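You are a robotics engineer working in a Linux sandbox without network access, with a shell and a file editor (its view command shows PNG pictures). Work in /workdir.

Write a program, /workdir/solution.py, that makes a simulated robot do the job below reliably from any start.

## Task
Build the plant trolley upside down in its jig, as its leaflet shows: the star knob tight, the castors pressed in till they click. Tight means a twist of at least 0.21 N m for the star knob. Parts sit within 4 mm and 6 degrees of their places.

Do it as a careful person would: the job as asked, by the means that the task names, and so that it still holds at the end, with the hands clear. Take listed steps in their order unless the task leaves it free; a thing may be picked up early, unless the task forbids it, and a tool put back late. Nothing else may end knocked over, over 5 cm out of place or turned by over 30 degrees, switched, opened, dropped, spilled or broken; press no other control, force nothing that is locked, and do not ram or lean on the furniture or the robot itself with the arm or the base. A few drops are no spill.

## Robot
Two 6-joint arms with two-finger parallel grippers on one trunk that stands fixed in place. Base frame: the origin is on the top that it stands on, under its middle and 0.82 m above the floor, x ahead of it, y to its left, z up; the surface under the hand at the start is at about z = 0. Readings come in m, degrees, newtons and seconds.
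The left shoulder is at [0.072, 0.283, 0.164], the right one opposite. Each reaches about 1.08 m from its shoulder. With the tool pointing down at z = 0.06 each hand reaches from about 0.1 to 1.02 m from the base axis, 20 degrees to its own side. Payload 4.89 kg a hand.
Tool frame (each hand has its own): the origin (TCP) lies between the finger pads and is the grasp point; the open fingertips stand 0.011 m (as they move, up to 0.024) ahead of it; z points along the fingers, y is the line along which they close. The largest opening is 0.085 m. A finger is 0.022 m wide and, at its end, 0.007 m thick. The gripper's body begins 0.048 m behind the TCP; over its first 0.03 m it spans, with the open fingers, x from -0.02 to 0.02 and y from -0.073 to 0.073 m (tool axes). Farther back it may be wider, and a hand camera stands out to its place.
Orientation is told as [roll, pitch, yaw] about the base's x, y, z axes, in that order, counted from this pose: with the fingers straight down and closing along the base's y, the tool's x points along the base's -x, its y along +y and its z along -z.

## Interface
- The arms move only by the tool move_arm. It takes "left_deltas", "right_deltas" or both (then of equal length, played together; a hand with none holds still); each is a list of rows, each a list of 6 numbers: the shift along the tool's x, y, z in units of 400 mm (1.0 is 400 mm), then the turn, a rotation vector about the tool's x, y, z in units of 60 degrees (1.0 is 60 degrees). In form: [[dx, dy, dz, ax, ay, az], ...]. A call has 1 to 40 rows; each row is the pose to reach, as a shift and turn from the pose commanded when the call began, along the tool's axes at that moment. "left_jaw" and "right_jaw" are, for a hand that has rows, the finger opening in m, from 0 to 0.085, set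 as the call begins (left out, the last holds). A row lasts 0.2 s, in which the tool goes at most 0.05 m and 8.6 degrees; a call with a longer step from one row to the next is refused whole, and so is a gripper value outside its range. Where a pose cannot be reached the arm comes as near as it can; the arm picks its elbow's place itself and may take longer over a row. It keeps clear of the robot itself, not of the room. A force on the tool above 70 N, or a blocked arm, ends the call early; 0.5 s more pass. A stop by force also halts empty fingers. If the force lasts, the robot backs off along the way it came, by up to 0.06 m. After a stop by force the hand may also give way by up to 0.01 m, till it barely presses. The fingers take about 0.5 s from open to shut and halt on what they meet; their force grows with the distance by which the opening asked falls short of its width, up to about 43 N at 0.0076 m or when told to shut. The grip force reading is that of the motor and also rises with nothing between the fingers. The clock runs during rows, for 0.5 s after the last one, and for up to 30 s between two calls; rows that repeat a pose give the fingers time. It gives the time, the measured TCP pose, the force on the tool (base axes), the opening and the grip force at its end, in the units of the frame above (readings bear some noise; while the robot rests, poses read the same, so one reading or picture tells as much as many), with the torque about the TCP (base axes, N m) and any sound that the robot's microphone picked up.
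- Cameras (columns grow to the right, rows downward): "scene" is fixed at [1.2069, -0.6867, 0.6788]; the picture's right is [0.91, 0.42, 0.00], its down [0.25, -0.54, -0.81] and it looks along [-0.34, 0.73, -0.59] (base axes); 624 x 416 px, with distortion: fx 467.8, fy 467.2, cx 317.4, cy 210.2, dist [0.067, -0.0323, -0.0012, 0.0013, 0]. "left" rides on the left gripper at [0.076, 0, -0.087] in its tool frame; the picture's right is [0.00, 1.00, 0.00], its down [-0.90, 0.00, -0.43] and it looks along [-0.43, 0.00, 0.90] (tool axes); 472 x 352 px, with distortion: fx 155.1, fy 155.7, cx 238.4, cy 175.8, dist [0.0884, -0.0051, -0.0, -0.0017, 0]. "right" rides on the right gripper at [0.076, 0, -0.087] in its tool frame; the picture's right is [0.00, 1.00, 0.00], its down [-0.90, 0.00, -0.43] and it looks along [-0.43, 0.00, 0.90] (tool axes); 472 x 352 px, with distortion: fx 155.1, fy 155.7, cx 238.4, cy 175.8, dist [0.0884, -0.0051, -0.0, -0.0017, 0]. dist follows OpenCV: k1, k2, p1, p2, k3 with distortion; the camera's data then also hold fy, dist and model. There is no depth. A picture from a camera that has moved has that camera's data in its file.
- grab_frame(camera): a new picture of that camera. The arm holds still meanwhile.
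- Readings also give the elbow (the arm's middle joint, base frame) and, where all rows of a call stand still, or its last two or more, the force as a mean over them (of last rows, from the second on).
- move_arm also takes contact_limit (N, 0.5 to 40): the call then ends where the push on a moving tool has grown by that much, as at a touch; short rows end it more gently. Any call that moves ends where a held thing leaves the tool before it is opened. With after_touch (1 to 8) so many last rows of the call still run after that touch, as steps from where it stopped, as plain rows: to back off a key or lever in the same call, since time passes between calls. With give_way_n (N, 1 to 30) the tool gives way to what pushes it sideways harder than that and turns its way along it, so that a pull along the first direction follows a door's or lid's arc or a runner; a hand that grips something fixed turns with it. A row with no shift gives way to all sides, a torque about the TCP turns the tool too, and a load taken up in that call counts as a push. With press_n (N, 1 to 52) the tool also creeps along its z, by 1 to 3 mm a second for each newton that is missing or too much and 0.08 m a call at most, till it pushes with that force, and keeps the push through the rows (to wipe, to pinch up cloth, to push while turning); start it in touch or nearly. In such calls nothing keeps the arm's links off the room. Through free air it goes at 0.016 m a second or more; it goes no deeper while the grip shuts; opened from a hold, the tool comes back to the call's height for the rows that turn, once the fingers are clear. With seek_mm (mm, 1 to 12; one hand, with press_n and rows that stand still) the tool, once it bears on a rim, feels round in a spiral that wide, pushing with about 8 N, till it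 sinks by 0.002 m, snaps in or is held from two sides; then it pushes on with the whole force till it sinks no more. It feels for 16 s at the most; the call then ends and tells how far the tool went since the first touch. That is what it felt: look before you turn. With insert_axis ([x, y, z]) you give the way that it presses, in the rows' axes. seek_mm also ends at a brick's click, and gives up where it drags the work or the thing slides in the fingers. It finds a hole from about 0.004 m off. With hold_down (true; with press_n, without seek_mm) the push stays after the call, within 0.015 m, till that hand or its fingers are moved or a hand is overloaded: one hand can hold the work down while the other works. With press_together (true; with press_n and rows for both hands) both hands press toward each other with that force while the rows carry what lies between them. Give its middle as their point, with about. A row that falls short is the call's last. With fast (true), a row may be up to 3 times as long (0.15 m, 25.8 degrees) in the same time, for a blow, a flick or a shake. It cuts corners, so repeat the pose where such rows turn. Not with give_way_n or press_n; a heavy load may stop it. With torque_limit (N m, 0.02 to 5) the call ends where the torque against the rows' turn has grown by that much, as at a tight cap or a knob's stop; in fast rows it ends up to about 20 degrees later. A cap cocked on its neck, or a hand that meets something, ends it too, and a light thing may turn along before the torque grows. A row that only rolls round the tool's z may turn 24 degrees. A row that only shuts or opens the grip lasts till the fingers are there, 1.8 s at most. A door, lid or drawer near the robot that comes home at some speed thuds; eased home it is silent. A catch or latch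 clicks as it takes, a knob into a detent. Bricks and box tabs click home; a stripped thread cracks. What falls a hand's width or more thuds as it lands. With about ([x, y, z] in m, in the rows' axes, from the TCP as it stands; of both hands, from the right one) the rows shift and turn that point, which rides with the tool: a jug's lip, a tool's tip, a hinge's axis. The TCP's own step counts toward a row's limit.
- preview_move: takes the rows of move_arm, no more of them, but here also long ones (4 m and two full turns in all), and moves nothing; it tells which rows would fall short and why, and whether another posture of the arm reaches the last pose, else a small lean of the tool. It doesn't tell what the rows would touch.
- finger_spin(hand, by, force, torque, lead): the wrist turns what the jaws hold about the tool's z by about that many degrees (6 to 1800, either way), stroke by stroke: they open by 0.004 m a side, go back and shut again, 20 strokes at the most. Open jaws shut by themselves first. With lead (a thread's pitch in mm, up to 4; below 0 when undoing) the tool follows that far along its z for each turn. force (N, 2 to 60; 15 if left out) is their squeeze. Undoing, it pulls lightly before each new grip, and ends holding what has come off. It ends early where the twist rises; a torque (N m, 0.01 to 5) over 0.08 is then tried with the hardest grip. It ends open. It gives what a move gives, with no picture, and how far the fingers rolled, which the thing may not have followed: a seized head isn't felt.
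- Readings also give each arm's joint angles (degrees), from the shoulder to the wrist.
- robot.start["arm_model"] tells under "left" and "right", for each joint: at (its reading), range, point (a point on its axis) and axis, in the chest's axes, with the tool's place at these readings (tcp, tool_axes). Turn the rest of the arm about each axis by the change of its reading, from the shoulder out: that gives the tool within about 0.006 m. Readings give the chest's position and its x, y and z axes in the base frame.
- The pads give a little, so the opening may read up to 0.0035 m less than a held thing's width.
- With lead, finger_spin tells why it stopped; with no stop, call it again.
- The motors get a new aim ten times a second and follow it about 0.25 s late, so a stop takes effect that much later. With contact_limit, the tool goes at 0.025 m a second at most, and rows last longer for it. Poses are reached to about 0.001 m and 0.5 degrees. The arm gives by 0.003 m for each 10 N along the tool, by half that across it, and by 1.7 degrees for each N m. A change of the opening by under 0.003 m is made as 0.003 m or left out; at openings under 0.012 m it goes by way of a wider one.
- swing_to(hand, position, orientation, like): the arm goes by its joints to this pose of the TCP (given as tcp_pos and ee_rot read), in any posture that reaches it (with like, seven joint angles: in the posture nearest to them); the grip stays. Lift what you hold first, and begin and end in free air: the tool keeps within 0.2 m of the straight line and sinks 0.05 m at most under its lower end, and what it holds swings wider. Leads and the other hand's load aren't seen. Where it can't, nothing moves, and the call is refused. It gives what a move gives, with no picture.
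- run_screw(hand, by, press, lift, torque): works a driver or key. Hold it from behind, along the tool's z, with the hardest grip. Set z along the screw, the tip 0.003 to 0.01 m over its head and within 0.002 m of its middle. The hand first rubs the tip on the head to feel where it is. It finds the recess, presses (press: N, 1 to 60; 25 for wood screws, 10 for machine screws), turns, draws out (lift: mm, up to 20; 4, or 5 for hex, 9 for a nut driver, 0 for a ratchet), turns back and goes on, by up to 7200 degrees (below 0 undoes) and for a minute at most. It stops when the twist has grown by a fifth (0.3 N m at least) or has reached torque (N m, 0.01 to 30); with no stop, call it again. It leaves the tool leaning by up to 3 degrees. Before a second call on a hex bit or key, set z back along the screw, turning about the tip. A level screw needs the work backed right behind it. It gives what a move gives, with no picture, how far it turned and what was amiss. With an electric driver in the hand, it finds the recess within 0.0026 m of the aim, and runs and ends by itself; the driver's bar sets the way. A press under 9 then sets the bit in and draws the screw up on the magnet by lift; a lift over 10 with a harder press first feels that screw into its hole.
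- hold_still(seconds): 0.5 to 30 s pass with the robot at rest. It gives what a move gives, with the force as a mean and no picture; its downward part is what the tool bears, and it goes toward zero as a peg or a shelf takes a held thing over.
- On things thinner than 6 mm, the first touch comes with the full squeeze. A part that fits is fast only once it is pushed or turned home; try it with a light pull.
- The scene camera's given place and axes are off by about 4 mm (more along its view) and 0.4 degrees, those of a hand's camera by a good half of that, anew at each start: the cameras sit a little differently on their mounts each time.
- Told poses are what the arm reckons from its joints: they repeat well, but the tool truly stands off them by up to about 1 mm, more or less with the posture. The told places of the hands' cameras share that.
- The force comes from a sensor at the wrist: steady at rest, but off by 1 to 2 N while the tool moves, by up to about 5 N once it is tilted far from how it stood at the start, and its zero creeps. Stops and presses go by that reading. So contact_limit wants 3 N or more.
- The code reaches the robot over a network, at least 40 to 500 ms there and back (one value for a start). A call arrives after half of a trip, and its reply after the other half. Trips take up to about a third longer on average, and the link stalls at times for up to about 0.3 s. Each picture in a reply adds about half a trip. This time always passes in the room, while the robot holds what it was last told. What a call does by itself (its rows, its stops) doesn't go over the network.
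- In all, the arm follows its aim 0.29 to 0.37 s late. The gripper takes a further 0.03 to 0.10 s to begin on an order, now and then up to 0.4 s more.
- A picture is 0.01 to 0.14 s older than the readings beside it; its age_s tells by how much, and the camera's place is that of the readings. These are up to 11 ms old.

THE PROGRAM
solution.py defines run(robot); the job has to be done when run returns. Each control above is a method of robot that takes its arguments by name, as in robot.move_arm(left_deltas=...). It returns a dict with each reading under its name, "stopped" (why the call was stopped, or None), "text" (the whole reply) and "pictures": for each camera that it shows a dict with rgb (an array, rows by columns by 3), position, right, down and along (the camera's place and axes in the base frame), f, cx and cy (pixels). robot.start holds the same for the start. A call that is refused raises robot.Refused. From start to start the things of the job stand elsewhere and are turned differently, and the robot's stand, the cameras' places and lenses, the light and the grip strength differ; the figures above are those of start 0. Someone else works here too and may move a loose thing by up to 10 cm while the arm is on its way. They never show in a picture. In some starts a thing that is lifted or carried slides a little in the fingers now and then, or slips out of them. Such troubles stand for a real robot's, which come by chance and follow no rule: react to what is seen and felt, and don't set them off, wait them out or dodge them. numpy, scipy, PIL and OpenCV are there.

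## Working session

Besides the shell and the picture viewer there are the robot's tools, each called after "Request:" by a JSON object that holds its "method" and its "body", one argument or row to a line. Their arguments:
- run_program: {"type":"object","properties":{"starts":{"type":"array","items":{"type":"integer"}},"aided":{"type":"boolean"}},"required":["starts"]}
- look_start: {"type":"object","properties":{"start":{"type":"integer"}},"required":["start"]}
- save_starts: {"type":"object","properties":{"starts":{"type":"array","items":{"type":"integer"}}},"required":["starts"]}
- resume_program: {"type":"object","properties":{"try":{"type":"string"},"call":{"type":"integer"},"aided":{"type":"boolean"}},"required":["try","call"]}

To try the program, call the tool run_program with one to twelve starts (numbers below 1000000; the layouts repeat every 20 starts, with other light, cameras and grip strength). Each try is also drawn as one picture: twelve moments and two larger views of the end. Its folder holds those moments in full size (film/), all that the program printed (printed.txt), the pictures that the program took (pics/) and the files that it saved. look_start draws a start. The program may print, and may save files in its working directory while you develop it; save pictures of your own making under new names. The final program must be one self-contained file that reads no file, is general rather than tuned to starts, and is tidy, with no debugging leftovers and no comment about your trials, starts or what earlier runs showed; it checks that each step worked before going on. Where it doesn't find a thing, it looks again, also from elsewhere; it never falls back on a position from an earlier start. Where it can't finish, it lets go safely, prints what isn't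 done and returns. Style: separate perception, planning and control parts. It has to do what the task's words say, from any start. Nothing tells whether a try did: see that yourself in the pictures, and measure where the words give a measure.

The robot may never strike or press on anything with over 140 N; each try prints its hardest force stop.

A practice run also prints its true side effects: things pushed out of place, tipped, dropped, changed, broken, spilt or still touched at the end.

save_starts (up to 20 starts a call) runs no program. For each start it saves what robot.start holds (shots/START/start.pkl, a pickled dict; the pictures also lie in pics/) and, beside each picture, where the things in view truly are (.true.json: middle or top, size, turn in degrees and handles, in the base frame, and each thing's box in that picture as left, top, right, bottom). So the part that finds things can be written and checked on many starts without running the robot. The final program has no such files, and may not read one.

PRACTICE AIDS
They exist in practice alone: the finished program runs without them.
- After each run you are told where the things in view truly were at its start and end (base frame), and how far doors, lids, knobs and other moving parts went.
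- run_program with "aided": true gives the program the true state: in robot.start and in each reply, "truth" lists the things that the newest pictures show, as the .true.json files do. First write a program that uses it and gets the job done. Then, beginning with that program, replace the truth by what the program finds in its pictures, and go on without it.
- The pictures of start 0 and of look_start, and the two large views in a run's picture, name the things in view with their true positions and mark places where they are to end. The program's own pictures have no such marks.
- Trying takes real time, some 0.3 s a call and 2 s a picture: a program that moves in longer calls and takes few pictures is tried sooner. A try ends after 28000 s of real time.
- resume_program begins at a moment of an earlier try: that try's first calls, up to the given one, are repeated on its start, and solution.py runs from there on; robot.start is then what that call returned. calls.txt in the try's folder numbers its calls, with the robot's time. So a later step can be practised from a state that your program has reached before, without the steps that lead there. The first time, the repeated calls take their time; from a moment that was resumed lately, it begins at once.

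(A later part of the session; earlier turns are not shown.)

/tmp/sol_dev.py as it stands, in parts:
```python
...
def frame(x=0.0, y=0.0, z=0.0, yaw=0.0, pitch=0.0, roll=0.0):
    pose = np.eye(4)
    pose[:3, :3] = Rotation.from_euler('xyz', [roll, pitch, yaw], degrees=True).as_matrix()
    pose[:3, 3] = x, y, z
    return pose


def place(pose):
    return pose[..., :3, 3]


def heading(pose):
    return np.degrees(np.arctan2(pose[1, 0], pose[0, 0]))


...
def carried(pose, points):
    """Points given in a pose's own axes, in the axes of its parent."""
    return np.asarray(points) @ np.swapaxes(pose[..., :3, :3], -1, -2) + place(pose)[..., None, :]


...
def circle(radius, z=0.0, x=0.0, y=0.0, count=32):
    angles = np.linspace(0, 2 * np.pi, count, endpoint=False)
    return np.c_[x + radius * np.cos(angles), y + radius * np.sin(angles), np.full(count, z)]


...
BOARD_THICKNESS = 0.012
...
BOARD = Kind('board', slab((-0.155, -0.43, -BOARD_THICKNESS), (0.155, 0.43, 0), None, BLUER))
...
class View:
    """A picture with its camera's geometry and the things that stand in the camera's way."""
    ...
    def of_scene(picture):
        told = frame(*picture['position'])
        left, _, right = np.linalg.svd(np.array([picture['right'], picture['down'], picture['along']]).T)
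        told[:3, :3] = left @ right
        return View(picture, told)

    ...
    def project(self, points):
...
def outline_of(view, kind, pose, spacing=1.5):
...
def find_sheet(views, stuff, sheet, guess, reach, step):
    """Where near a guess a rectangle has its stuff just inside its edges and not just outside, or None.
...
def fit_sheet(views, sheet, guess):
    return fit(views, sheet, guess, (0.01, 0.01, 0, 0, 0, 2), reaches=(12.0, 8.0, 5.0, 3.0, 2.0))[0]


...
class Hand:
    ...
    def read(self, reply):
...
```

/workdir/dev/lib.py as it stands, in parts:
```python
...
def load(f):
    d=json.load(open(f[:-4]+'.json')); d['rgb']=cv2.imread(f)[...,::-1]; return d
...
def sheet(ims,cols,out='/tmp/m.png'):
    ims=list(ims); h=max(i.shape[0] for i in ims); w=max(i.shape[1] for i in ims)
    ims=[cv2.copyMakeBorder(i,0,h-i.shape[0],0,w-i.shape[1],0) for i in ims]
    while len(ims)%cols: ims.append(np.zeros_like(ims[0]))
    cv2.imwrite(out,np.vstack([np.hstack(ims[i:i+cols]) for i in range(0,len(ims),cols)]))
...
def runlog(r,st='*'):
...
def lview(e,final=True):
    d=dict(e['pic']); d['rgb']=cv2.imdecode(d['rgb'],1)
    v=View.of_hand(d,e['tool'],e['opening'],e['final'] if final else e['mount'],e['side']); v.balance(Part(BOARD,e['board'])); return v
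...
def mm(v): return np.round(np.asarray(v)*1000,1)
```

```bash
cd /workdir && sed -n 1,330p src/1_perception.py
```

```text
# ======================================================================================
# Perception
# ======================================================================================

FAINTEST_EDGE = 5.0             # grey levels a pixel
GREYS = {'white', 'steel', 'tyre', 'dark'}
BLEED = 0.4                     # pixels by which a light patch may look wider than it is


def blurred(image, pixels):
    return cv2.GaussianBlur(image.astype(np.float32), (0, 0), pixels)


def quantile(values, weights, share):
    order = np.argsort(values)
    return values[order][np.searchsorted(np.cumsum(weights[order]), share * weights.sum())]


class View:
    """A picture with its camera's geometry and the things that stand in the camera's way."""

    def __init__(self, picture, told, mount=np.zeros(6), screens=(), side=None):
        self.rgb = blurred(np.asarray(picture['rgb'])[..., :3], 0.6)
        self.focal = np.array([picture['f'], picture.get('fy', picture['f'])])
        self.centre = np.array([picture['cx'], picture['cy']])
        self.lens = np.array(picture.get('dist', np.zeros(5)), float)
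        self.told, self.screens, self.side = told, list(screens), side
        self.remount(mount)

    @staticmethod
    def of_scene(picture):
        told = frame(*picture['position'])
        left, _, right = np.linalg.svd(np.array([picture['right'], picture['down'], picture['along']]).T)
        told[:3, :3] = left @ right
        return View(picture, told)

    @staticmethod
    def of_hand(picture, tool, opening, mount, side):
        """The camera's place follows from the tool's pose, so that what it sees is placed as the fingers need it."""
        return View(picture, tool @ CAMERA_IN_TOOL, mount, [(tool, gripper_pieces(opening))], side)

    def remount(self, mount):
        self.pose = twisted(self.told, mount)

    def among(self, parts):
        """The same view, knowing that these parts may hide what lies behind them."""
        view = copy.copy(self)
        view.screens = self.screens + [(part.pose, part.kind.pieces) for part in parts]
        return view

    def balance(self, board):
        """Scales the colours so that the lit parts of the kit's board, the bluest thing there, have its usual one."""
        points = carried(board.pose, cuboid(BOARD.low * (1, 1, 0), BOARD.high, (60, 60, 1)))
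        points = points[self.shows(points)]
        if len(points) > 20:
            colours, areas = self.colours(self.project(points)) + 1, length(points - place(self.pose), axis=1) ** -2
            blueness = np.log(colours) @ (-0.5, -0.5, 1.0)
            bare = blueness > quantile(blueness, areas, 0.8) - 0.05
            colours, light = colours[bare], colours[bare].sum(axis=1)
            lit = (light >= quantile(light, areas[bare], 0.5)) & (light <= quantile(light, areas[bare], 0.9))
            scaled = self.rgb * (BOARD_COLOUR / np.median(colours[lit], axis=0)).astype(np.float32)
            clipped = np.clip((self.rgb - 235) / 15, 0, 1)
            self.rgb = scaled + clipped * (scaled.max(axis=-1, keepdims=True) - scaled)

    def flat(self, points):
        local = (points - place(self.pose)) @ self.pose[:3, :3]
        return local[..., :2] / np.maximum(local[..., 2:], 1e-3)

    def project(self, points):
        x, y = np.moveaxis(np.clip(self.flat(points), -2.5, 2.5), -1, 0)
        k1, k2, p1, p2, k3 = self.lens
        square = x * x + y * y
        bounded = np.minimum(square, 4.0)
        scale = 1 + bounded * (k1 + bounded * (k2 + bounded * k3))
        bent = [x * scale + 2 * p1 * x * y + p2 * (square + 2 * x * x),
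                y * scale + p1 * (square + 2 * y * y) + 2 * p2 * x * y]
        return np.stack(bent, axis=-1) * self.focal + self.centre

    def colours(self, pixels, image=None):
        image = self.rgb if image is None else image
        flat = pixels.reshape(-1, 2).astype(np.float32)
        padded = np.vstack([flat, np.zeros((-len(flat) % 512 + 512, 2), np.float32)]).reshape(-1, 512, 2)
        values = cv2.remap(image, padded, None, cv2.INTER_LINEAR, borderMode=cv2.BORDER_REPLICATE)
        return values.reshape(-1, 3)[:len(flat)].reshape(pixels.shape[:-1] + (3,))

    def shows(self, points):
        """Which points lie in the picture with nothing known in front of them."""
        pixels = self.project(points)
        seen = np.all((pixels > 3) & (pixels < np.array(self.rgb.shape[1::-1]) - 4), axis=-1)
        seen &= (points - place(self.pose)) @ self.pose[:3, 2] > 0.01
        for pose, pieces in self.screens:
            local, eye = carried(inverse(pose), points), place(inverse(pose) @ self.pose)
            for piece in pieces:
                if piece.solid:
                    seen &= ~crosses(local, eye, piece.planes, grow=0.001)
        return seen

    def silhouette(self, clouds):
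        """Which pixels some convex solids cover."""
        covered = np.zeros(self.rgb.shape[:2], np.uint8)
        for cloud in clouds:
            ahead = cloud[np.abs(self.flat(cloud)).max(axis=1) < 2.5]
            if len(ahead):
                cv2.fillConvexPoly(covered, cv2.convexHull(self.project(ahead).round().astype(np.int32)), 1)
        return covered > 0

    def shows_well(self, kind, pose):
        """Whether the picture shows a whole part, and from above."""
        steep = unit(place(self.pose) - place(pose))[2] > 0.65
        return steep and self.shows(carried(pose, 0.2 * kind.middle + 0.8 * cuboid(kind.low, kind.high))).all()


@dataclass
class Outline:
    """Samples of the edges that a part would show: points in its axes and normals in the picture."""
    points: np.ndarray
    normals: np.ndarray
    contrasts: np.ndarray
    owners: np.ndarray


def outline_of(view, kind, pose, spacing=1.5):
    eye = place(inverse(pose) @ view.pose)
    samples = [np.zeros((0, 9))]
    for number, piece in enumerate(kind.pieces):
        edge_on = not piece.solid and abs(unit(eye - piece.cloud.mean(axis=0)) @ piece.normal) < 0.25
        if piece.contrast is None or edge_on:
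            continue
        flat = view.flat(carried(pose, piece.cloud)) * view.focal
        order = cv2.convexHull(flat.astype(np.float32), returnPoints=False)[:, 0]
        order = np.r_[order, order[0]][::-1 if piece.hole else 1]
        run = np.r_[0, np.cumsum(length(np.diff(flat[order], axis=0), axis=1))]
        count = int(np.clip(run[-1] / spacing, 12, 160))
        steps = (np.arange(count) + 0.5) * run[-1] / count
        before, points, after = (np.stack([np.interp((steps + ahead) % run[-1], run, axis)
                                           for axis in piece.cloud[order].T], axis=1) for ahead in (-0.7, 0, 0.7))
        along = unit(view.project(carried(pose, after)) - view.project(carried(pose, before)))
        seen = view.shows(carried(pose, points))
        for other in kind.pieces:
            if other.solid and other is not piece:
                blends = piece.solid and other.stuff == piece.stuff
                seen &= ~crosses(points, eye, other.planes, -0.0003, -1.0 if blends else 0.0)
        samples.append(np.c_[points, along[:, 1], -along[:, 0], np.tile(piece.contrast + (number,), (count, 1))][seen])
    samples = np.vstack(samples)
    return Outline(samples[:, :3], samples[:, 3:5], samples[:, 5:8], samples[:, 8].astype(int))


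def edge_strength(view, pixels, outline):
    """How sharply the colour steps at these pixels (..., sample, 2) in the way the outline expects."""
    step = (view.colours(pixels - 0.7 * outline.normals) - view.colours(pixels + 0.7 * outline.normals)) / 1.4
    return np.where(outline.contrasts.any(axis=1), (step * outline.contrasts).sum(axis=-1), length(step, axis=-1))


def nearest_edges(view, pixels, outline, reach):
    """For each sample: how far along its normal the picture's edge lies, and how much to trust it."""
    offsets = np.arange(-reach - 0.5, reach + 0.75, 0.5)
    strength = edge_strength(view, pixels + offsets[:, None, None] * outline.normals, outline)
    strength *= 200 / (view.colours(pixels).mean(axis=-1) + 50)
    inner, before, after = strength[1:-1], strength[:-2], strength[2:]
    peaks = np.where((inner >= before) & (inner >= after), inner, 0)
    best = (peaks * np.exp(-0.5 * (offsets[1:-1, None] / reach) ** 2)).argmax(axis=0), np.arange(len(pixels))
    bend = np.minimum(before[best] - 2 * inner[best] + after[best], -1e-6)
    gaps = offsets[1:-1][best[0]] + 0.25 * np.clip((before[best] - after[best]) / bend, -1, 1)
    return gaps, np.clip((peaks[best] - 0.6 * FAINTEST_EDGE) / (1.4 * FAINTEST_EDGE), 0, 1)


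def tints(colours):
    """Lightness, and how warm and how green the colours are for it."""
    red, green, blue = np.moveaxis(colours, -1, 0)
    light = (red + green + blue) / 3 + 1
    return light, (red - blue) / light, (green - (red + blue) / 2) / light


def looks_like(stuff, colours):
    """Which colours could be this stuff, in light or shade."""
    light, warm, verdant = tints(colours)
    plain = (verdant < 0.12) & (warm < 0.2)
    return {'green': verdant > 0.09,
            'wood': (warm > -0.1) & (verdant < 0.15),
            'white': (verdant < 0.12) & (warm < 0.13) & (light > 80),
            'steel': plain,
            'tyre': plain & (light > 45),
            'dark': plain & (light < 125),
            None: light > 0}[stuff]


def stands_out_as(stuff, colours):
    """How much, from 0 to 1, the colours are this stuff rather than board, wood or shadow."""
    light, warm, verdant = tints(colours)
    grey = np.minimum.reduce([(0.1 - verdant) / 0.04, (0.15 - warm) / 0.08, (warm + 0.23) / 0.07])
    return np.clip({'green': (verdant - 0.1) / 0.1,
                    'wood': np.minimum((warm - 0.05) / 0.1, (0.15 - verdant) / 0.05),
                    'white': np.minimum(grey, (light - 100) / 80),
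                    'steel': np.minimum(grey, (light - 70) / 50),
                    'tyre': np.minimum(grey, (light - 40) / 80),
                    'dark': np.minimum(grey, (140 - light) / 40),
                    'paper': np.minimum.reduce([grey, (warm + 0.14) / 0.06, (light - 60) / 30]),
                    'cool': 1 - warm / 0.4,
                    'shade': np.minimum((140 - light) / 60, (0.15 - verdant) / 0.05)}[stuff], 0, 1)


def right_stuff(view, kind, pixels, outline):
    """Which samples have their piece's colour on its side of the outline."""
    colours = view.colours(pixels - 2.0 * outline.normals)
    right = np.zeros(len(pixels), bool)
    for number in np.unique(outline.owners):
        own = outline.owners == number
        right[own] = looks_like(kind.pieces[number].stuff, colours[own])
    return right


def fit(views, kind, guess, spread, pivot=None, reaches=(3.0, 2.0, 2.0, 1.5)):
    """Moves a pose till the part's outline lies on the pictures' edges, allowing for light that bleeds over them.

    spread tells how far the pose may be off, as three shifts and three turns along the pivot's axes.
    Returns the pose and the share of the outline that the pictures bear out.
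    """
    pivot = frame(*place(guess)) if pivot is None else pivot
    held = inverse(pivot) @ guess
    scale = np.r_[spread[:3], np.radians(spread[3:])]
    state = np.zeros(7)
    for reach in reaches:
        pose = twisted(pivot, state[:6] * scale) @ held
        nudged = twisted(pivot, (state[:6] + 0.01 * np.eye(6)) * scale) @ held
        slopes, gaps, trust, tinted, shares = [], [], [], [], []
        for view in views:
            outline = outline_of(view, kind, pose)
            pixels = view.project(carried(pose, outline.points))
            moves = ((view.project(carried(nudged, outline.points)) - pixels) * outline.normals).sum(axis=-1).T / 0.01
            inner, outer = (view.colours(pixels + way * outline.normals).mean(axis=-1) for way in (-2.5, 2.5))
            bleed = BLEED * np.tanh((inner - outer) / 50)
            pixels += state[6] * bleed[:, None] * outline.normals
            found = nearest_edges(view, pixels, outline, reach)
            slopes.append(np.c_[moves, bleed])
            gaps.append(found[0])
            trust.append(found[1])
            tinted.append(right_stuff(view, kind, pixels, outline))
            shares.append(1 / np.maximum(np.bincount(outline.owners)[outline.owners], 12) ** 0.7)
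        slopes, gaps, trust, tinted, shares = map(np.concatenate, (slopes, gaps, trust, tinted, shares))
        if len(gaps) < 10:
            return guess, 0.0
        step = np.zeros(7)
        for _ in range(5):
            weights = trust / (1 + ((gaps - slopes @ step) / (0.3 * reach)) ** 2) ** 2
            step = np.linalg.solve(slopes.T * weights @ slopes + np.eye(7), slopes.T * weights @ gaps - state)
        state += step
    leeway = 0.7 + 0.0005 * views[0].focal[0] / length(place(guess) - place(views[0].pose))
    agreed = trust * tinted * (np.abs(gaps - slopes @ step) < leeway)
    return twisted(pivot, state[:6] * scale) @ held, float(np.average(agreed, weights=shares))


def sweep(view, kind, guess, radius, yaws=(0,), axes=np.eye(3)[:2]):
    """The pose near a guess, shifted along two axes and turned about the vertical, with the strongest edges."""
    pitch = max(length(place(guess) - place(view.pose)) / view.focal[0], radius / 12)
    steps = np.arange(-np.ceil(radius / pitch), np.ceil(radius / pitch) + 1) * pitch
    shifts = np.stack(np.meshgrid(steps, steps), axis=-1).reshape(-1, 2) @ axes
    best, best_pose = -np.inf, guess
    for yaw in yaws:
        pose = shifted(frame(yaw=yaw) @ shifted(guess, -place(guess)), place(guess))
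        outline = outline_of(view, kind, pose, spacing=2.5)
        if len(outline.points) >= 8:
            strength = edge_strength(view, view.project(carried(pose, outline.points) + shifts[:, None]), outline)
            score = np.tanh(strength / (4 * FAINTEST_EDGE)).mean(axis=1)
            if score.max() > best:
                best, best_pose = score.max(), shifted(pose, shifts[score.argmax()])
    return best_pose


def find_sheet(views, stuff, sheet, guess, reach, step):
    """Where near a guess a rectangle has its stuff just inside its edges and not just outside, or None.

    reach tells how far to look: two level shifts and a turn.
    """
    middle, half = (sheet.high + sheet.low) / 2, (sheet.high - sheet.low) / 2
    grid = cuboid((-1, -1, 0), (1, 1, 0), (16, 16, 1))
    border = grid[np.abs(grid).max(axis=1) == 1]
    steps = [np.arange(-extent, extent + 1e-6, pitch) for extent, pitch in zip(reach, (step, step, 200 * step))]
    shifts = np.array(list(itertools.product(*steps[:2], [0.0])))
    turns = [shifted(frame(yaw=yaw) @ shifted(guess, -place(guess)), place(guess)) for yaw in steps[2]]
    scores = np.zeros((len(turns), len(shifts)))
    for view in views:
        image = blurred(np.dstack([stands_out_as(stuff, view.rgb)] * 3), 1.5)
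        image[[0, -1]] = image[:, [0, -1]] = 0.5
        for (number, turn), way in itertools.product(enumerate(turns), (-1, 1)):
            pixels = view.project(carried(turn, middle + border * (half + way * step)) + shifts[:, None])
            scores[number] -= way * view.colours(pixels, image)[..., 0].mean(axis=1)
    turn, shift = np.unravel_index(scores.argmax(), scores.shape)
    return shifted(turns[turn], shifts[shift]) if scores.max() > 0.25 else None


def fit_sheet(views, sheet, guess):
    return fit(views, sheet, guess, (0.01, 0.01, 0, 0, 0, 2), reaches=(12.0, 8.0, 5.0, 3.0, 2.0))[0]


def find_board(view):
    """The kit's board, cool-coloured on the warm table within the hands' reach, or None."""
    pose = find_sheet([view], 'cool', BOARD, frame(0.75, 0.0, BOARD_THICKNESS), (0.35, 0.4, 12), 0.015)
    return None if pose is None else Part(BOARD, fit_sheet([view], BOARD, pose))


def find_leaflet(view, board):
    """The leaflet that leans behind the board, or None."""
    behind = board.pose @ frame(BOARD.low[0] - 0.09, 0.0, -BOARD_THICKNESS, pitch=LEAFLET_SLOPE)
    pose = find_sheet([view], 'paper', LEAFLET, behind, (0.11, 0.4, 10), 0.01)
    return None if pose is None else Part(LEAFLET, fit_sheet([view], LEAFLET, pose))


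def sight_leaflet(views, leaflet):
    """Brings the leaflet's pose up to date from pictures taken over the board."""
    for reach, step in (((0.04, 0.04, 4), 0.005), ((0.006, 0.006, 1.2), 0.0015)):
        pose = find_sheet(views, 'paper', LEAFLET, leaflet.pose, reach, step)
        leaflet.pose = leaflet.pose if pose is None else pose


def find_labels(views, board):
    """The white label on the board's far edge, if there is one, since it could be taken for a part."""
    pose = find_sheet(views, 'white', LABEL, board.pose @ frame(x=BOARD.high[0] - 0.015), (0.009, 0.36, 0), 0.003)
    return [] if pose is None else [Part(LABEL, pose, fitted=True)]


def likely_spots(view, board, patch, height, most):
    """Points at a height over the board where the picture shows a patch of some stuff, the clearest first."""
    stuff, size, _ = patch
    pitch = 0.002
    points = carried(shifted(board.pose, UP * height), level_grid(BOARD.high + 0.12, pitch))
    shown = view.shows(points.reshape(-1, 3)).reshape(points.shape[:2])
    likeness = stands_out_as(stuff, view.colours(view.project(points))) * shown
    centre, surround = (blurred(likeness, share * size / pitch) for share in (0.3, 0.6))
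```

```bash
cd /workdir && sed -n 330,620p src/1_perception.py
```

```text
    centre, surround = (blurred(likeness, share * size / pitch) for share in (0.3, 0.6))
    clearness = (centre - surround) * shown * (unit(place(view.pose) - points)[..., 2] > 0.6)
    peaks = (clearness > 0.04) & (clearness == cv2.dilate(clearness, np.ones((9, 9))))
    return points[peaks][np.argsort(-clearness[peaks])][:most]


LEVEL_SPREAD = (0.005, 0.005, 0, 0, 0, 6)
LEAST_MATCH, SURE_MATCH = 0.5, 0.7


def borne_out(kind, pose, match):
    """Whether a match is good enough. A lying castor has faint edges: grey on blue and black on black."""
    return match > (0.38 if kind.edges(pose) is CASTOR.whole else LEAST_MATCH)


def recognise(view, kind, guess, radius):
    """The part standing upright with its middle near a guess, turned any way, and how well the picture bears it out."""
    middle = kind.middle * (1, 1, 0)
    span = 1 if kind.turns is ROUND else 360 // len(kind.turns)
    tries = []
    for yaw in range(0, span, 12):
        pose = frame(*place(guess), yaw=yaw) @ frame(*-middle) @ frame(pitch=kind.droop)
        tries.append(fit([view], kind, sweep(view, kind, pose, radius), LEVEL_SPREAD, reaches=(2.5, 1.5)))
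    tries.sort(key=lambda found: -found[1])
    return max((fit([view], kind, pose, LEVEL_SPREAD) for pose, _ in tries[:4]), key=lambda found: found[1])


def sight(view, part, world, radius=0.006):
    """Brings a resting part's pose up to date from a picture. Tells whether it is there."""
    view, edges = view.among(world.near(part.middle, part)), part.kind.edges(part.pose)
    yaws = range(-32, 33, 8) if edges is KNOB else (0,)
    pose, match = fit([view], edges, sweep(view, edges, part.pose, radius, yaws), LEVEL_SPREAD)
    there = borne_out(part.kind, pose, match)
    if there:
        part.pose = pose
    return there


def sight_seat(view, seat, world):
    """Brings the pose of the part that carries a seat up to date, going by the seat's hole where it has one.

    Tells whether that part is there.
    """
    seen = sight(view, seat.base, world, 0.004)
    if seat.kind in (GUARD, SOCKET):
        hole = shifted(seat.pose, -UP * place(seat.offset)[2])
        found, match = fit([view.among(world.near(place(hole), seat.base))], HOLE, hole, LEVEL_SPREAD)
        if match > LEAST_MATCH:
            seat.base.pose = shifted(seat.base.pose, place(found) - place(hole))
    return seen


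def stuff_maps(view, kind, world):
    """For each stuff of a kind: how much each pixel speaks for it (1) or against it (-1); 0 on known look-alikes."""
    stuffs = set(kind.appearance.stuffs)
    alike = {None} | stuffs | (GREYS if stuffs & GREYS else set())
    known = view.silhouette(carried(pose, piece.cloud) for pose, pieces in view.among(world.things()).screens
                            for piece in pieces if piece.solid and piece.stuff in alike)
    if 'wood' in stuffs:
        known |= ~view.silhouette([world.board.cloud])
    known[[0, -1]] = known[:, [0, -1]] = True
    return {stuff: blurred(np.where(known, 0.0, 2 * stands_out_as(stuff, view.rgb) - 1), 1.0) for stuff in stuffs}


def stray_spots(views, kind, world, near, radius):
    """Points where the pictures show a kind's colours on nothing known, the clearest and the nearest first."""
    pitch, size = 0.003, np.sort(kind.high - kind.low)[1]
    plane = level_grid(BOARD.high + 0.08, pitch)
    layers = np.array([carried(world.board.pose, plane + UP * (0.3 * size + raised)) for raised in (0, 0.012, 0.024)])
    total, count = np.zeros((2,) + layers.shape[:3], np.float32)
    for view in views:
        likeness = np.clip(np.max(list(stuff_maps(view, kind, world).values()), axis=0) + 0.5, 0, 1)
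        shown = view.shows(layers.reshape(-1, 3)).reshape(count.shape) & (unit(place(view.pose) - layers)[..., 2] > 0.6)
        total += shown * view.colours(view.project(layers), np.dstack([likeness] * 3))[..., 0] ** 3
        count += shown
    clearness = np.array([blurred(layer, 0.25 * size / pitch) - blurred(layer, 0.7 * size / pitch)
                          for layer in total / (count + 0.5)])
    clearness /= 1 + (layers[..., 2] - world.floor) / 0.2
    best = clearness.max(axis=0)
    peaks = np.argwhere((best > 0.02) & (best == cv2.dilate(best, np.ones((13, 13)))))
    spots = [(layers[clearness[:, i, j].argmax(), i, j], best[i, j]) for i, j in peaks]
    ranked = [(value / (1 + (length((spot - near)[:2]) / radius) ** 2), spot) for spot, value in spots]
    return [spot for value, spot in sorted(ranked, key=lambda item: -item[0]) if value > 0.015]


def coverage(views, maps, kind, poses):
    """For each pose, how well the part's silhouettes would cover its colours in the pictures."""
    look, total = kind.appearance, 0.0
    points = carried(poses, look.points)
    for view, images in zip(views, maps):
        to_eye = np.einsum('ij,ijk->ik', place(view.pose) - points.mean(axis=1), poses[:, :3, :3])
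        areas = look.areas[(to_eye @ look.DIRECTIONS.T).argmax(axis=1)]
        pixels = view.project(points).astype(np.float32)
        for stuff, image in images.items():
            own = look.stuffs == stuff
            total += (cv2.remap(image, pixels[:, own].copy(), None, cv2.INTER_LINEAR) * areas[:, own]).sum(axis=1)
    return total / len(views)


def climb(score, pivot, spread, count):
    """Scatters poses round a pivot and lets each climb a score. Returns those that kept up, the best first."""
    random = np.random.default_rng(0)
    spread = np.r_[spread[:3], np.radians(spread[3:])]
    poses = twisted(pivot, random.normal(size=(count, 6)) * spread)
    scores = score(poses)
    for step in range(48):
        stride = np.minimum(spread, [0.005] * 3 + [0.3 * (step % 2)] * 3) * 0.95 ** step
        tried = twisted(poses, random.normal(size=(len(poses), 6)) * stride)
        gains = score(tried) - scores
        poses[gains > 0], scores = tried[gains > 0], scores + np.maximum(gains, 0)
        if step % 8 == 7:
            best = np.argsort(-scores)[:int(0.65 * len(scores))]
            poses, scores = poses[best], scores[best]
    return poses


def distinct(poses, kind, most):
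    """The first poses that are clearly turned against each other."""
    kept = []
    for pose in poses:
        alike = turned(pose, kind.turns)[:, :3, :3]
        if len(kept) < most and all(np.einsum('ijk,jk->i', alike, other[:3, :3]).max() < 2.9 for other in kept):
            kept.append(pose)
    return kept


def settled(kind, pose, world):
    """A measured pose, set right: level if it nearly is, and bearing on the nearest support under the part."""
    if kind is WASHER and pose[2, 2] < 0:
        pose = pose @ frame(*2 * kind.middle, roll=180)
    if abs(pose[2, 2]) > 0.993 and kind is not CROSS_BEAM:
        pose = frame(*Part(kind, pose).middle, heading(pose), roll=180 * (pose[2, 2] < 0)) @ frame(*-kind.middle)
    cloud = carried(pose, kind.cloud)
    gaps = [cloud[:, 2] - world.ground(cloud)]
    for thing in world.near(place(pose)):
        gap = cloud[:, 2] - thing.cloud[:, 2].max()
        gaps.append(gap[(gap > -0.003) & (thing.box.distance(cloud - np.outer(gap + 0.001, UP)) < 0)])
    least = np.concatenate(gaps).min()
    return shifted(pose, -least * UP) if least < 0.003 else pose


def find_tumbled(views, kind, point, world):
    """The part that lies near a point, any way up, as (pose, match)."""
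    maps = [stuff_maps(view, kind, world) for view in views]
    things = world.near(point)
    views = [view.among(things) for view in views]
    size, centred = kind.high - kind.low, frame(*-kind.middle)
    boxes = [thing.box for thing in things if thing.kind is not CASTOR and thing.box.distance(point) < length(size)]

    def likelihood(poses):
        """Its colours count for a pose; reaching into the ground or, unless upright, into things counts against it."""
        clouds = carried(poses, kind.appearance.points[:40])
        tipped = poses[:, 2, 2:3] < 0.99
        sunk = [world.ground(clouds) - clouds[..., 2]] + [-box.distance(clouds) * tipped for box in boxes]
        return coverage(views, maps, kind, poses) - np.clip(np.max(sunk, axis=(0, 2)) - 0.002, 0, None) / 0.02

    def best_fit(guesses):
        spread, reaches = (0.004, 0.004, 0.004, 10, 10, 10), (4.0, 3.0, 2.0, 2.0, 1.5)
        found = [fit(views, kind.whole, guess, spread, guess @ inverse(centred), reaches) for guess in guesses]
        scores = likelihood(np.array([pose for pose, _ in found]))
        best = (scores + [match for _, match in found]).argmax()
        return found[best][0], found[best][1] * (scores[best] > 0.1)

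    shift = max(0.008, size.max() / 7)
    scatter = (shift, shift, 0.008, kind.tumbles, kind.tumbles, 170)
    swarm = climb(lambda poses: likelihood(poses @ centred), frame(*point), scatter, 1500)
    pose, match = best_fit(distinct(swarm @ centred, kind, 16))
    if kind is CASTOR:          # its wheels look the same however far it has rolled
        rolls = [frame(*AXLE, pitch=pitch) @ inverse(frame(*AXLE)) for pitch in range(-28, 29, 7)]
        pose, match = best_fit(pose @ np.array(rolls))
    return settled(kind, pose, world), match


def between_pads(tool):
    """A frame between the finger pads, with y across them and z along them as steeply down as can be."""
    return tool @ frame(z=0.015, pitch=np.degrees(np.arctan2(-tool[2, 0], -tool[2, 2])))


def find_gripped(view, tool, load):
    """How a part lies in the fingers that closed on it where it rested, and how well the picture bears that out."""
    kind, pivot, taken = load.part.kind, between_pads(tool), tool @ load.hold
    spread = (0.001, 0.002, 0.0002, 0.2, 0.3, 8.0 if kind is KNOB else 0.3)
    guesses = {aside: shifted(taken, aside * pivot[:3, 0]) for aside in (0, -0.0025, 0.0025)}
    found = [(*fit([view], kind.edges(taken), guess, spread, pivot, (4.0, 3.0, 2.0, 1.5)), aside)
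             for aside, guess in guesses.items()]
    pose, match, _ = max(found, key=lambda item: item[1] - 20 * abs(item[2]))
    return (inverse(tool) @ pose, match) if match > LEAST_MATCH else (load.hold, 0.0)


def find_held(view, tool, load):
    """How a carried part lies in the fingers: as before or, if the picture tells so, slid and tipped."""
    hold = load.hold if load.match else find_gripped(view, tool, load)[0]
    kind, pivot, taken = load.part.kind, between_pads(tool), tool @ hold
    edges = kind.edges(taken)
    pose, match = fit([view], edges, taken, (0.00005, 0.001, 0.00005, 0.1, 0.1, 0.1), pivot, (3.0, 2.0, 1.5))
    taken = pose if match > LEAST_MATCH else taken
    found = [(max(match, 0.35) + 0.17, taken)]
    if match < max(load.match, 0.7) - 0.12:
        slides = np.arange(-0.004 * bool(load.doubts), 0.027, 0.003)
        for slide, tip in itertools.product(slides, (0, -6, 6, -14, 14, -25, 25, -38, 38)):
            slid, sway = pivot @ frame(z=slide), 400 * max(slide - 0.005, 0)
            guess = slid @ frame(pitch=tip) @ inverse(pivot) @ taken
            if Part(kind, guess).box.distance(place(tool @ frame(z=0.02))) < 0.004:
                spread = (0.0004, 0.0005, 0.002, 0.2, 1 + abs(tip) / 4 + sway, 0.3)
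                pose, match = fit([view], edges, guess, spread, slid)
                tipped = tilt(inverse(taken) @ pose) - 1.5 * sway
                found.append((match - np.interp(tipped, (0, 8, 40), (0, 0.1, 0.18)), pose))
    pose = max(found, key=lambda item: item[0])[1]
    if length(place(pose) - place(taken)) > 0.01:
        pivot = shifted(pivot, Part(kind, pose).middle - place(pivot))
        pose = fit([view], edges, pose, (0.002, 0.0005, 0.002, 0.2, 8, 0.3), pivot, (3.0, 3.0, 2.0, 2.0))[0]
    return inverse(tool) @ pose


def find_beams(views, world):
    """Beams that lie flat, known by their pairs of holes, as (pose, match)."""
    holes = []
    for view in views:
        for spot in likely_spots(view, world.board, HOLE.patches[0], HOLE.stands, 16):
            pose, match = fit([view], HOLE, sweep(view, HOLE, frame(*spot), 0.004), LEVEL_SPREAD)
            if match > LEAST_MATCH and all(length(place(pose) - hole) > 0.01 for hole in holes):
                holes.append(place(pose))
    guesses = [frame(*(a + b) / 2, yaw=np.degrees(np.arctan2(*(b - a)[1::-1])))
               for a, b in itertools.combinations(holes, 2) if abs(length(a - b) - 2 * HOLE_PITCH) < 0.012]
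    return [max((fit([view], STUDDED_BEAM, guess, LEVEL_SPREAD) for view in views
                 if view.shows(carried(guess, circle(HOLE_PITCH, count=2))).any()), key=lambda found: found[1])
            for guess in guesses]


def find_parts(views, kind, world):
    """All upright parts of a kind that the pictures agree on, as (pose, match), the best first."""
    if kind is CROSS_BEAM:
        return sorted((item for item in find_beams(views, world) if item[1] > SURE_MATCH), key=lambda item: -item[1])
    found = []
    for view, patch in itertools.product(views, kind.patches):
        for spot in likely_spots(view, world.board, patch, kind.stands + patch[2], 12):
            if any(match > 0.85 and Part(kind, pose).box.distance(spot) < 0 for pose, match in found):
                continue
            pose, match = recognise(view, kind, frame(*spot[:2], world.floor + kind.stands), 0.3 * patch[1])
            if match > LEAST_MATCH and view.shows_well(kind, pose):
                matches = [match] + [fit([other], kind, sweep(other, kind, pose, 0.003), LEVEL_SPREAD)[1]
                                     for other in views if other is not view and other.shows_well(kind, pose)]
                found.append((pose, sum(matches) / (len(matches) + 0.15)))
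    return sorted((item for item in found if item[1] > LEAST_MATCH), key=lambda item: -item[1])


def find_marks(views, world):
    """Round holes at the heights where the kit has them, as (kind, pose)."""
    marks = []
    for kind, view in itertools.product((SOCKET, GUARD, HOLE), views):
        patch = kind.patches[0]
        for spot in likely_spots(view, world.board, patch, kind.stands + patch[2], 10):
            if all(length(spot - place(pose)) > 0.025 for _, pose in marks):
                pose, match = recognise(view, kind, frame(*spot[:2], world.floor + kind.stands), 0.3 * patch[1])
                if match > 0.85 and view.shows_well(kind, pose):
                    marks.append((SOCKET if kind is SOCKET else HOLE, pose))
    return marks


def calibrate(views, marks):
    """How a hand's camera truly sits on its mount, from round marks that it saw from several sides."""
    mount = np.zeros(6)
    spread = np.r_[[0.003] * 3, [np.radians(0.25)] * 3]
    points = np.array([place(pose) for _, pose in marks])
    for radius in (0.008, 0.002):
        sightings = []
        for view, (number, (kind, _)) in itertools.product(views, enumerate(marks)):
            view.remount(mount)
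            guess = frame(*points[number])
            around = carried(guess, circle(0.02, count=8))
            if view.shows(around).all() and unit(place(view.pose) - points[number])[2] > 0.7:
                pose, match = fit([view], kind, sweep(view, kind, guess, radius), LEVEL_SPREAD)
                if match > 0.65:
                    sightings.append((view, number, view.project(place(pose))))

        def misses(values):
            moved = points + np.c_[values[6:].reshape(-1, 2), np.zeros(len(points))] * 0.01
            errors = [values]
            for view, number, pixel in sightings:
                view.remount(values[:6] * spread)
                errors.append((view.project(moved[number]) - pixel) / 0.3)
            return np.concatenate(errors)

        solved = least_squares(misses, np.r_[mount / spread, np.zeros(2 * len(points))], loss='soft_l1', f_scale=1.5)
        mount = solved.x[:6] * spread
        points[:, :2] += solved.x[6:].reshape(-1, 2) * 0.01
    for view in views:
        view.remount(mount)
    return mount, len(sightings), float(np.median(np.abs(solved.fun[len(solved.x):])) * 0.3 if sightings else np.inf)
```

View /workdir/runs/023_start138/film.png

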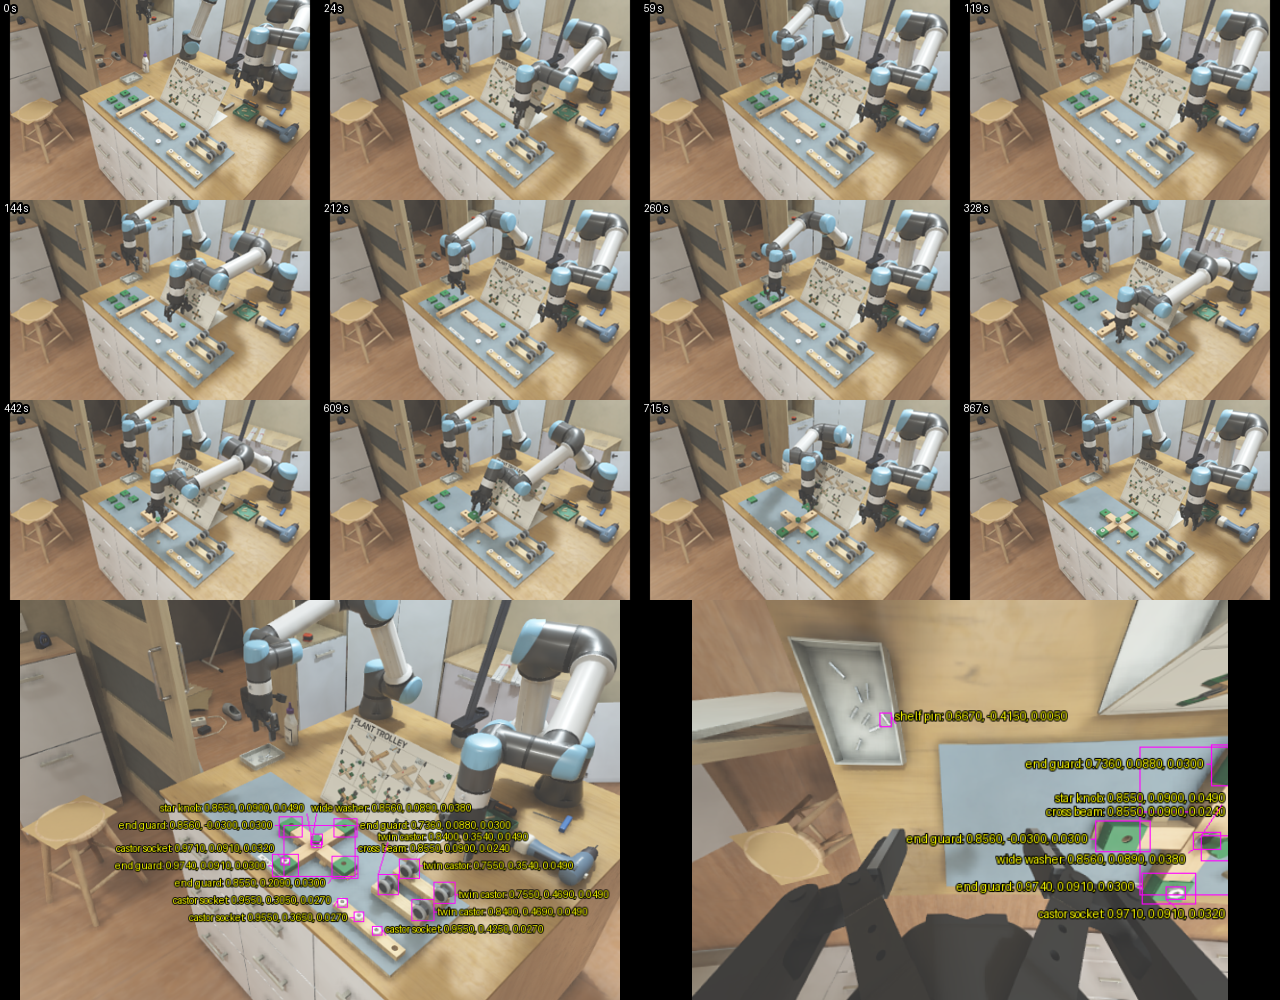

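```bash
cd /workdir && cat >> dev/runs.txt <<'E'
E
cat dev/runs.txt | tail -5; grep -h "board" runs/02[0-3]_*/log.txt | cut -c1-120; cat > dev/u1.py <<'E'
from lib import *
L=runlog(23,138)
E=[e for e in L if e['n']<=34]
print([(e['n'],e['side'],e['tag']) for e in E], mm(place(E[0]['board'])), heading(E[0]['board']))
ims=[]
for e in E[:12]:
    v=lview(e); im=np.clip(v.rgb,0,255).astype(np.uint8)[...,::-1].copy()
    for pose,c in ((e['board'],(0,0,255)),(L[-1]['board'],(0,255,255))):
        o=outline_of(v,BOARD,pose)
        for q in v.project(carried(pose,o.points)): cv2.circle(im,tuple(int(a) for a in q),1,c,-1)
    ims.append(im)
sheet(ims,3)
E
cd dev && python3 u1.py
```

```text
[(14,100),(14,101),(14,102),(14,103),(15,104),(17,105),(17,106),(18,107),(18,108),(18,109),(18,110),(19,111),(19,112),(19,113),(19,114),(19,116),(20,117),(20,118),(20,119),(20,120),(21,121),(21,122),(21,123),(21,124),(21,125),(21,126),(22,127),(22,128),(22,129),(22,130),(22,131),(22,132)][82 217] board [855.1  89.1  12. ] leaflet [679.4  81.   -0. ] -2.6
[58 171] board [855.6  89.6  12. ] leaflet [648.9  77.    0. ] 1.3
[34 85] board [854.9  89.5  12. ] leaflet [687.7 135.    0. ] 1.8
[34 78] board [855.   90.5  12. ] leaflet [682.5  82.    0. ] 1.6
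[34 77] board [854.8  89.6  12. ] leaflet [673.2 132.9   0. ] -1.6
[34 86] board [855.   90.3  12. ] leaflet [674.6  71.8   0. ] -0.6
[58 173] board [854.8  90.1  12. ] leaflet [681.2 104.    0. ] -1.8
[34 87] board [854.9  89.4  12. ] leaflet [686. 126.   0.] 1.2
[34 82] board [855.4  89.6  12. ] leaflet [683.5 125.7   0. ] -1.5
[34 78] board [854.6  89.3  12. ] leaflet [670.9  77.7   0. ] -1.0
[34 80] board [854.9  89.4  12. ] leaflet [662.2 101.9   0. ] 0.1
[34 81] board [854.   90.2  12. ] leaflet [675.5  43.    0. ] -0.2
[34 90] board [854.8  90.1  12. ] leaflet [671.6 109.1   0. ] -1.6
[58 153] board [854.5  90.2  12. ] leaflet [668.5  75.3   0. ] -0.5
[34 90] board [854.1  90.2  12. ] leaflet [675.9  77.9   0. ] 1.6
[34 81] board [854.6  90.2  12. ] leaflet [675.6  68.2   0. ] -0.3
[34 78] board [854.3  90.6  12. ] leaflet [695.3  91.9   0. ] 0.3
[34 81] board [855.1  89.8  12. ] leaflet [676.1  52.2   0. ] -3.2
[34 91] board [854.6  89.8  12. ] leaflet [695.9 131.    0. ] 0.2
[58 157] board [854.6  91.3  12. ] leaflet [680.4 141.7   0. ] 2.7
[34 79] board [855.1  76.4  12. ] leaflet [675.8  80.8   0. ] -2.8
[58 154] board [831.6  89.5  12. ] leaflet [665.6  98.5   0. ] -0.5
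[(3, 'right', 'scan'), (6, 'left', 'scan'), (8, 'left', 'scan'), (10, 'left', 'scan'), (13, 'left', 'scan'), (15, 'left', 'scan'), (18, 'right', 'scan'), (20, 'right', 'scan'), (23, 'right', 'calibrate'), (25, 'right', 'calibrate'), (27, 'right', 'calibrate'), (30, 'left', 'calibrate'), (32, 'left', 'calibrate'), (34, 'left', 'calibrate')] [830.2  85.8  12. ] -0.3629311364178754
```

View /tmp/m.png

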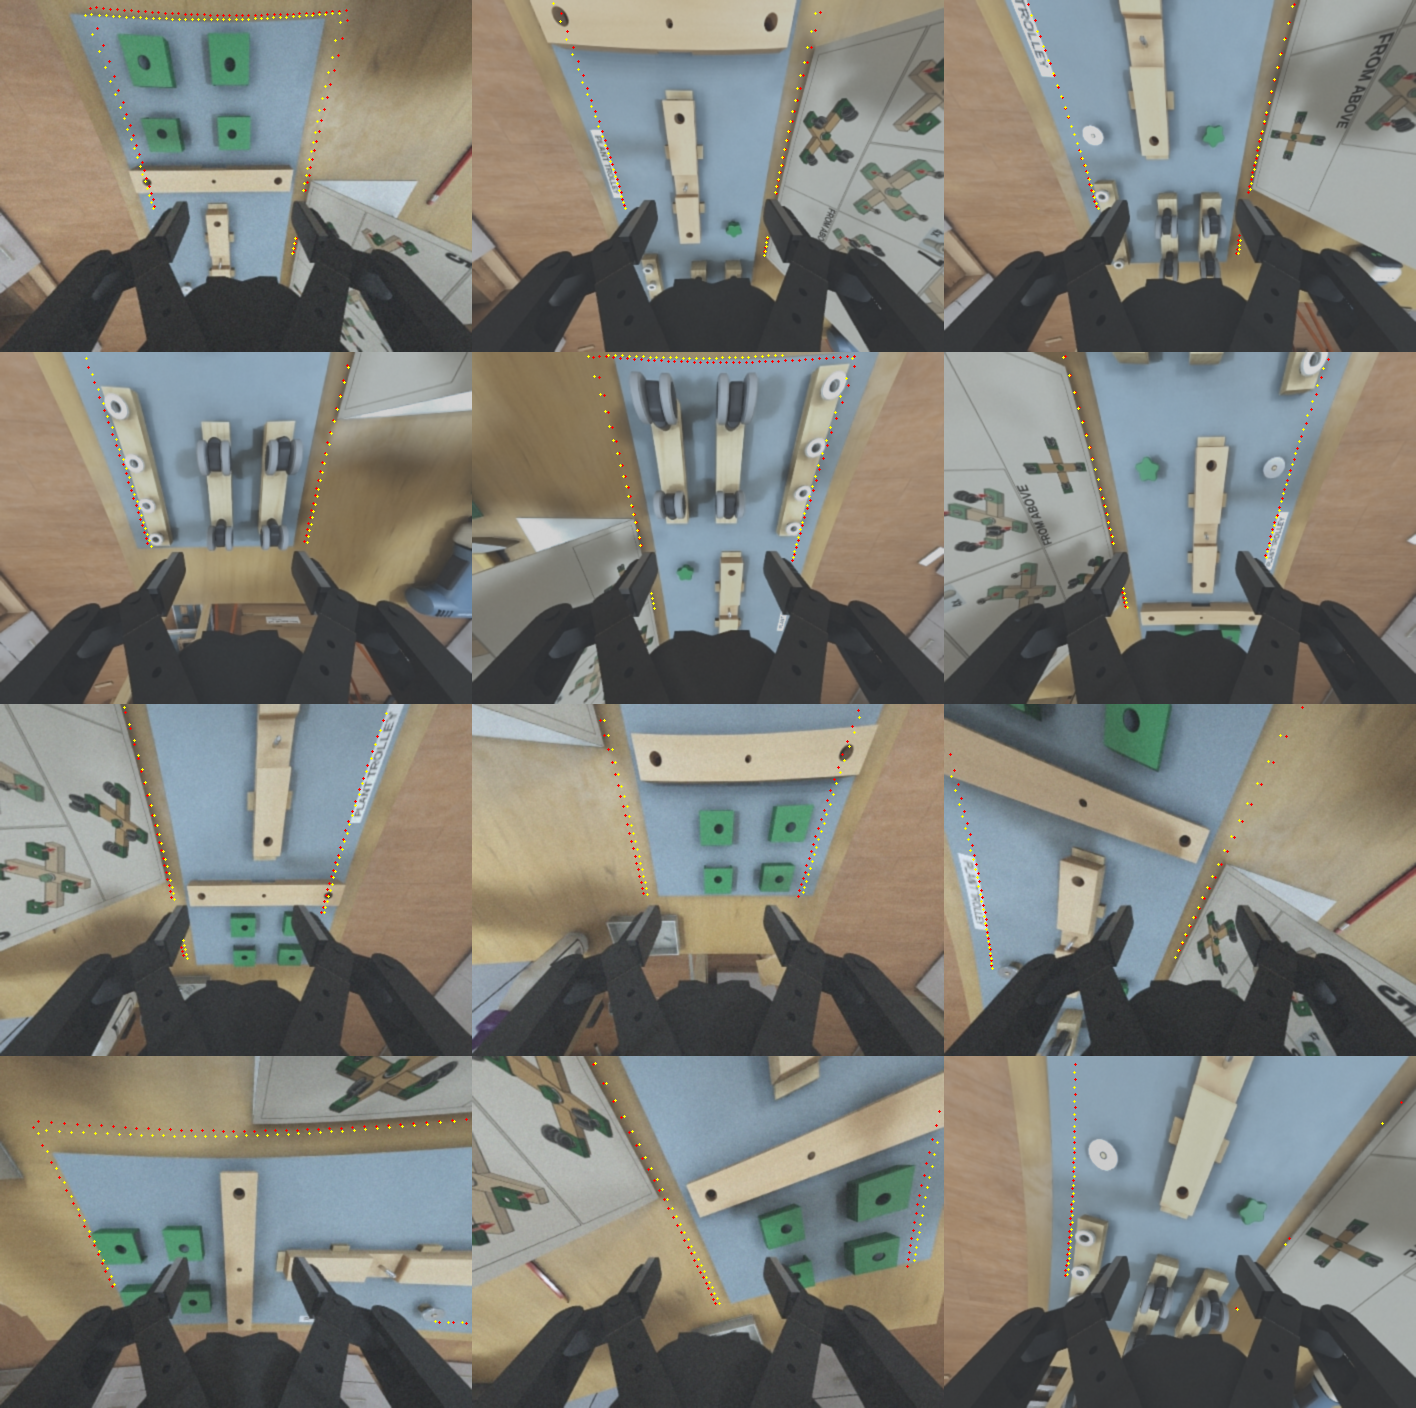

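```bash
cd /workdir && sed -i 's/\]$/,(23,133),(23,134),(23,135),(23,136),(23,137),(23,138)]/' dev/runs.txt; ls runs/023_start138 runs/023_start138/pics | head -30; cat dev/sv.py; cat > dev/u2.py <<'E'
from lib import *
runs=eval(open('runs.txt').read())
ims=[]
for r,s in runs:
    d=glob.glob('/workdir/runs/%03d_start%s'%(r,s))[0]
    fs=sorted(glob.glob(d+'/pics/*scene.png'))
    if not fs: print(r,s,'none'); continue
    v=View.of_scene(load(fs[0]))
    p0=find_sheet([v], 'cool', BOARD, frame(0.75, 0.0, BOARD_THICKNESS), (0.35, 0.4, 12), 0.015)
    p1=fit_sheet([v],BOARD,p0)
    print(r,s,mm(place(p0)),round(heading(p0),1),mm(place(p1)),round(heading(p1),1))
E
cd dev; python3 u2.py
```

```text
runs/023_start138:
calls.txt
film
film.png
log.pkl
log.txt
pics
printed.txt
solution.py
trace.txt

runs/023_start138/pics:
000_left.json
000_left.png
000_right.json
000_right.png
000_scene.json
000_scene.png
004_right.json
004_right.png
008_left.json
008_left.png
010_left.json
010_left.png
013_left.json
013_left.png
017_left.json
017_left.png
019_left.json
019_left.png
from lib import *
from p4 import world
import time
RUNS=eval(open('/workdir/dev/runs.txt').read())[int(sys.argv[1])::int(sys.argv[2])]
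TRUE=world(0.58,0.1).parts
for r,st in RUNS:
    L=runlog(r,st); E=[]
    for e in L:
        if e['tag'] not in('scan','calibrate','survey') or e['parts']: break
        E.append(e)
    e=[e for e in L if e['parts']][0]; W=World(Part(BOARD,e['board']),Part(LEAFLET,e['leaflet'])); V=[lview(e) for e in E[:8]]; out=[]; t0=time.time()
    for kind in LOOSE_KINDS:
        T=[p for p in TRUE if p.kind is kind or kind is CROSS_BEAM and p.kind is STUDDED_BEAM]; F=find_parts(V,kind,W)
        near=lambda q,p:length(place(q)[:2]-place(p.pose)[:2])<0.006
        good=[max([m for q,m in F if near(q,p)],default=0) for p in T]
        bad=[(round(m,2),np.round(place(q)[:2],2).tolist()) for q,m in F if not any(p.box.distance(Part(kind,q).middle)<0.005 for p in TRUE)]
        out.append('%s %.2f%s'%(kind.name[:6],min(good),' BAD%s'%bad[:1] if bad else ''))
    print(r,st,len(E),' | '.join(out),'%.0fs'%(time.time()-t0),flush=True)
14 100 [850.  80.  12.] 0.0 [853.9  87.1  12. ] -0.1
14 101 [850.  80.  12.] 0.0 [854.2  83.6  12. ] -0.1
14 102 [850.  80.  12.] 0.0 [849.1  89.3  12. ] 0.1
14 103 [850.  80.  12.] 0.0 [850.5  91.6  12. ] -0.1
15 104 [865.  80.  12.] 0.0 [862.4  85.3  12. ] 0.3
17 105 [850.  95.  12.] 0.0 [861.3  91.2  12. ] 0.9
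17 106 [865.  95.  12.] 0.0 [863.3  93.7  12. ] -0.5
18 107 [850.  80.  12.] 0.0 [846.9  87.5  12. ] 0.0
18 108 [850.  95.  12.] 0.0 [856.7  96.   12. ] 0.3
18 109 [850.  95.  12.] 0.0 [855.6  95.7  12. ] -0.3
18 110 [850.  80.  12.] 0.0 [853.1  87.2  12. ] -0.1
19 111 [850.  80.  12.] 0.0 [852.6  82.3  12. ] 0.4
19 112 [835.  80.  12.] 0.0 [844.7  88.6  12. ] -0.3
19 113 [850.  80.  12.] 0.0 [856.3  87.9  12. ] 0.5
19 114 [835.  80.  12.] 0.0 [841.6  92.2  12. ] -0.0
19 116 [850.  95.  12.] 0.0 [846.4  90.3  12. ] 0.5
20 117 [850.  80.  12.] 0.0 [849.3  84.1  12. ] 0.1
20 118 [835.  65.  12.] 0.0 [848.1  77.1  12. ] 0.1
20 119 [865.  80.  12.] 0.0 [859.4  85.8  12. ] -0.1
20 120 [835.  65.  12.] 0.0 [838.9  80.   12. ] -0.4
21 121 [850.  80.  12.] 0.0 [855.6  87.4  12. ] -0.2
21 122 [850.  80.  12.] 0.0 [859.4  83.   12. ] 0.2
21 123 [850.  80.  12.] 0.0 [851.2  76.2  12. ] -0.1
21 124 [850.  80.  12.] 0.0 [850.3  82.8  12. ] -0.2
21 125 [850.  80.  12.] 0.0 [849.8  86.2  12. ] -0.2
21 126 [850.  80.  12.] 0.0 [846.4  77.1  12. ] 0.1
22 127 [865.  95.  12.] 0.0 [866.8  93.5  12. ] 0.6
22 128 [865.  80.  12.] 0.0 [865.7  84.5  12. ] 0.0
22 129 [850.  95.  12.] 0.0 [848.9  90.7  12. ] -0.1
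22 130 [865.  65.  12.] 0.0 [862.6  75.8  12. ] -0.1
22 131 [850.  95.  12.] 0.0 [856.8  98.6  12. ] -0.0
22 132 [850.  80.  12.] 0.0 [858.6  82.7  12. ] 0.4
23 133 [850.  80.  12.] 0.0 [850.  89.  12.] -0.4
23 134 [865.  80.  12.] 0.0 [864.   91.3  12. ] 0.1
23 135 [865.  80.  12.] 0.0 [866.4  86.3  12. ] 0.3
23 136 [850.  80.  12.] 0.0 [853.6  80.8  12. ] 0.3
23 137 [850.  65.  12.] 0.0 [845.7  77.7  12. ] -0.1
23 138 [820.  80.  12.] 0.0 [830.2  85.8  12. ] -0.4
```

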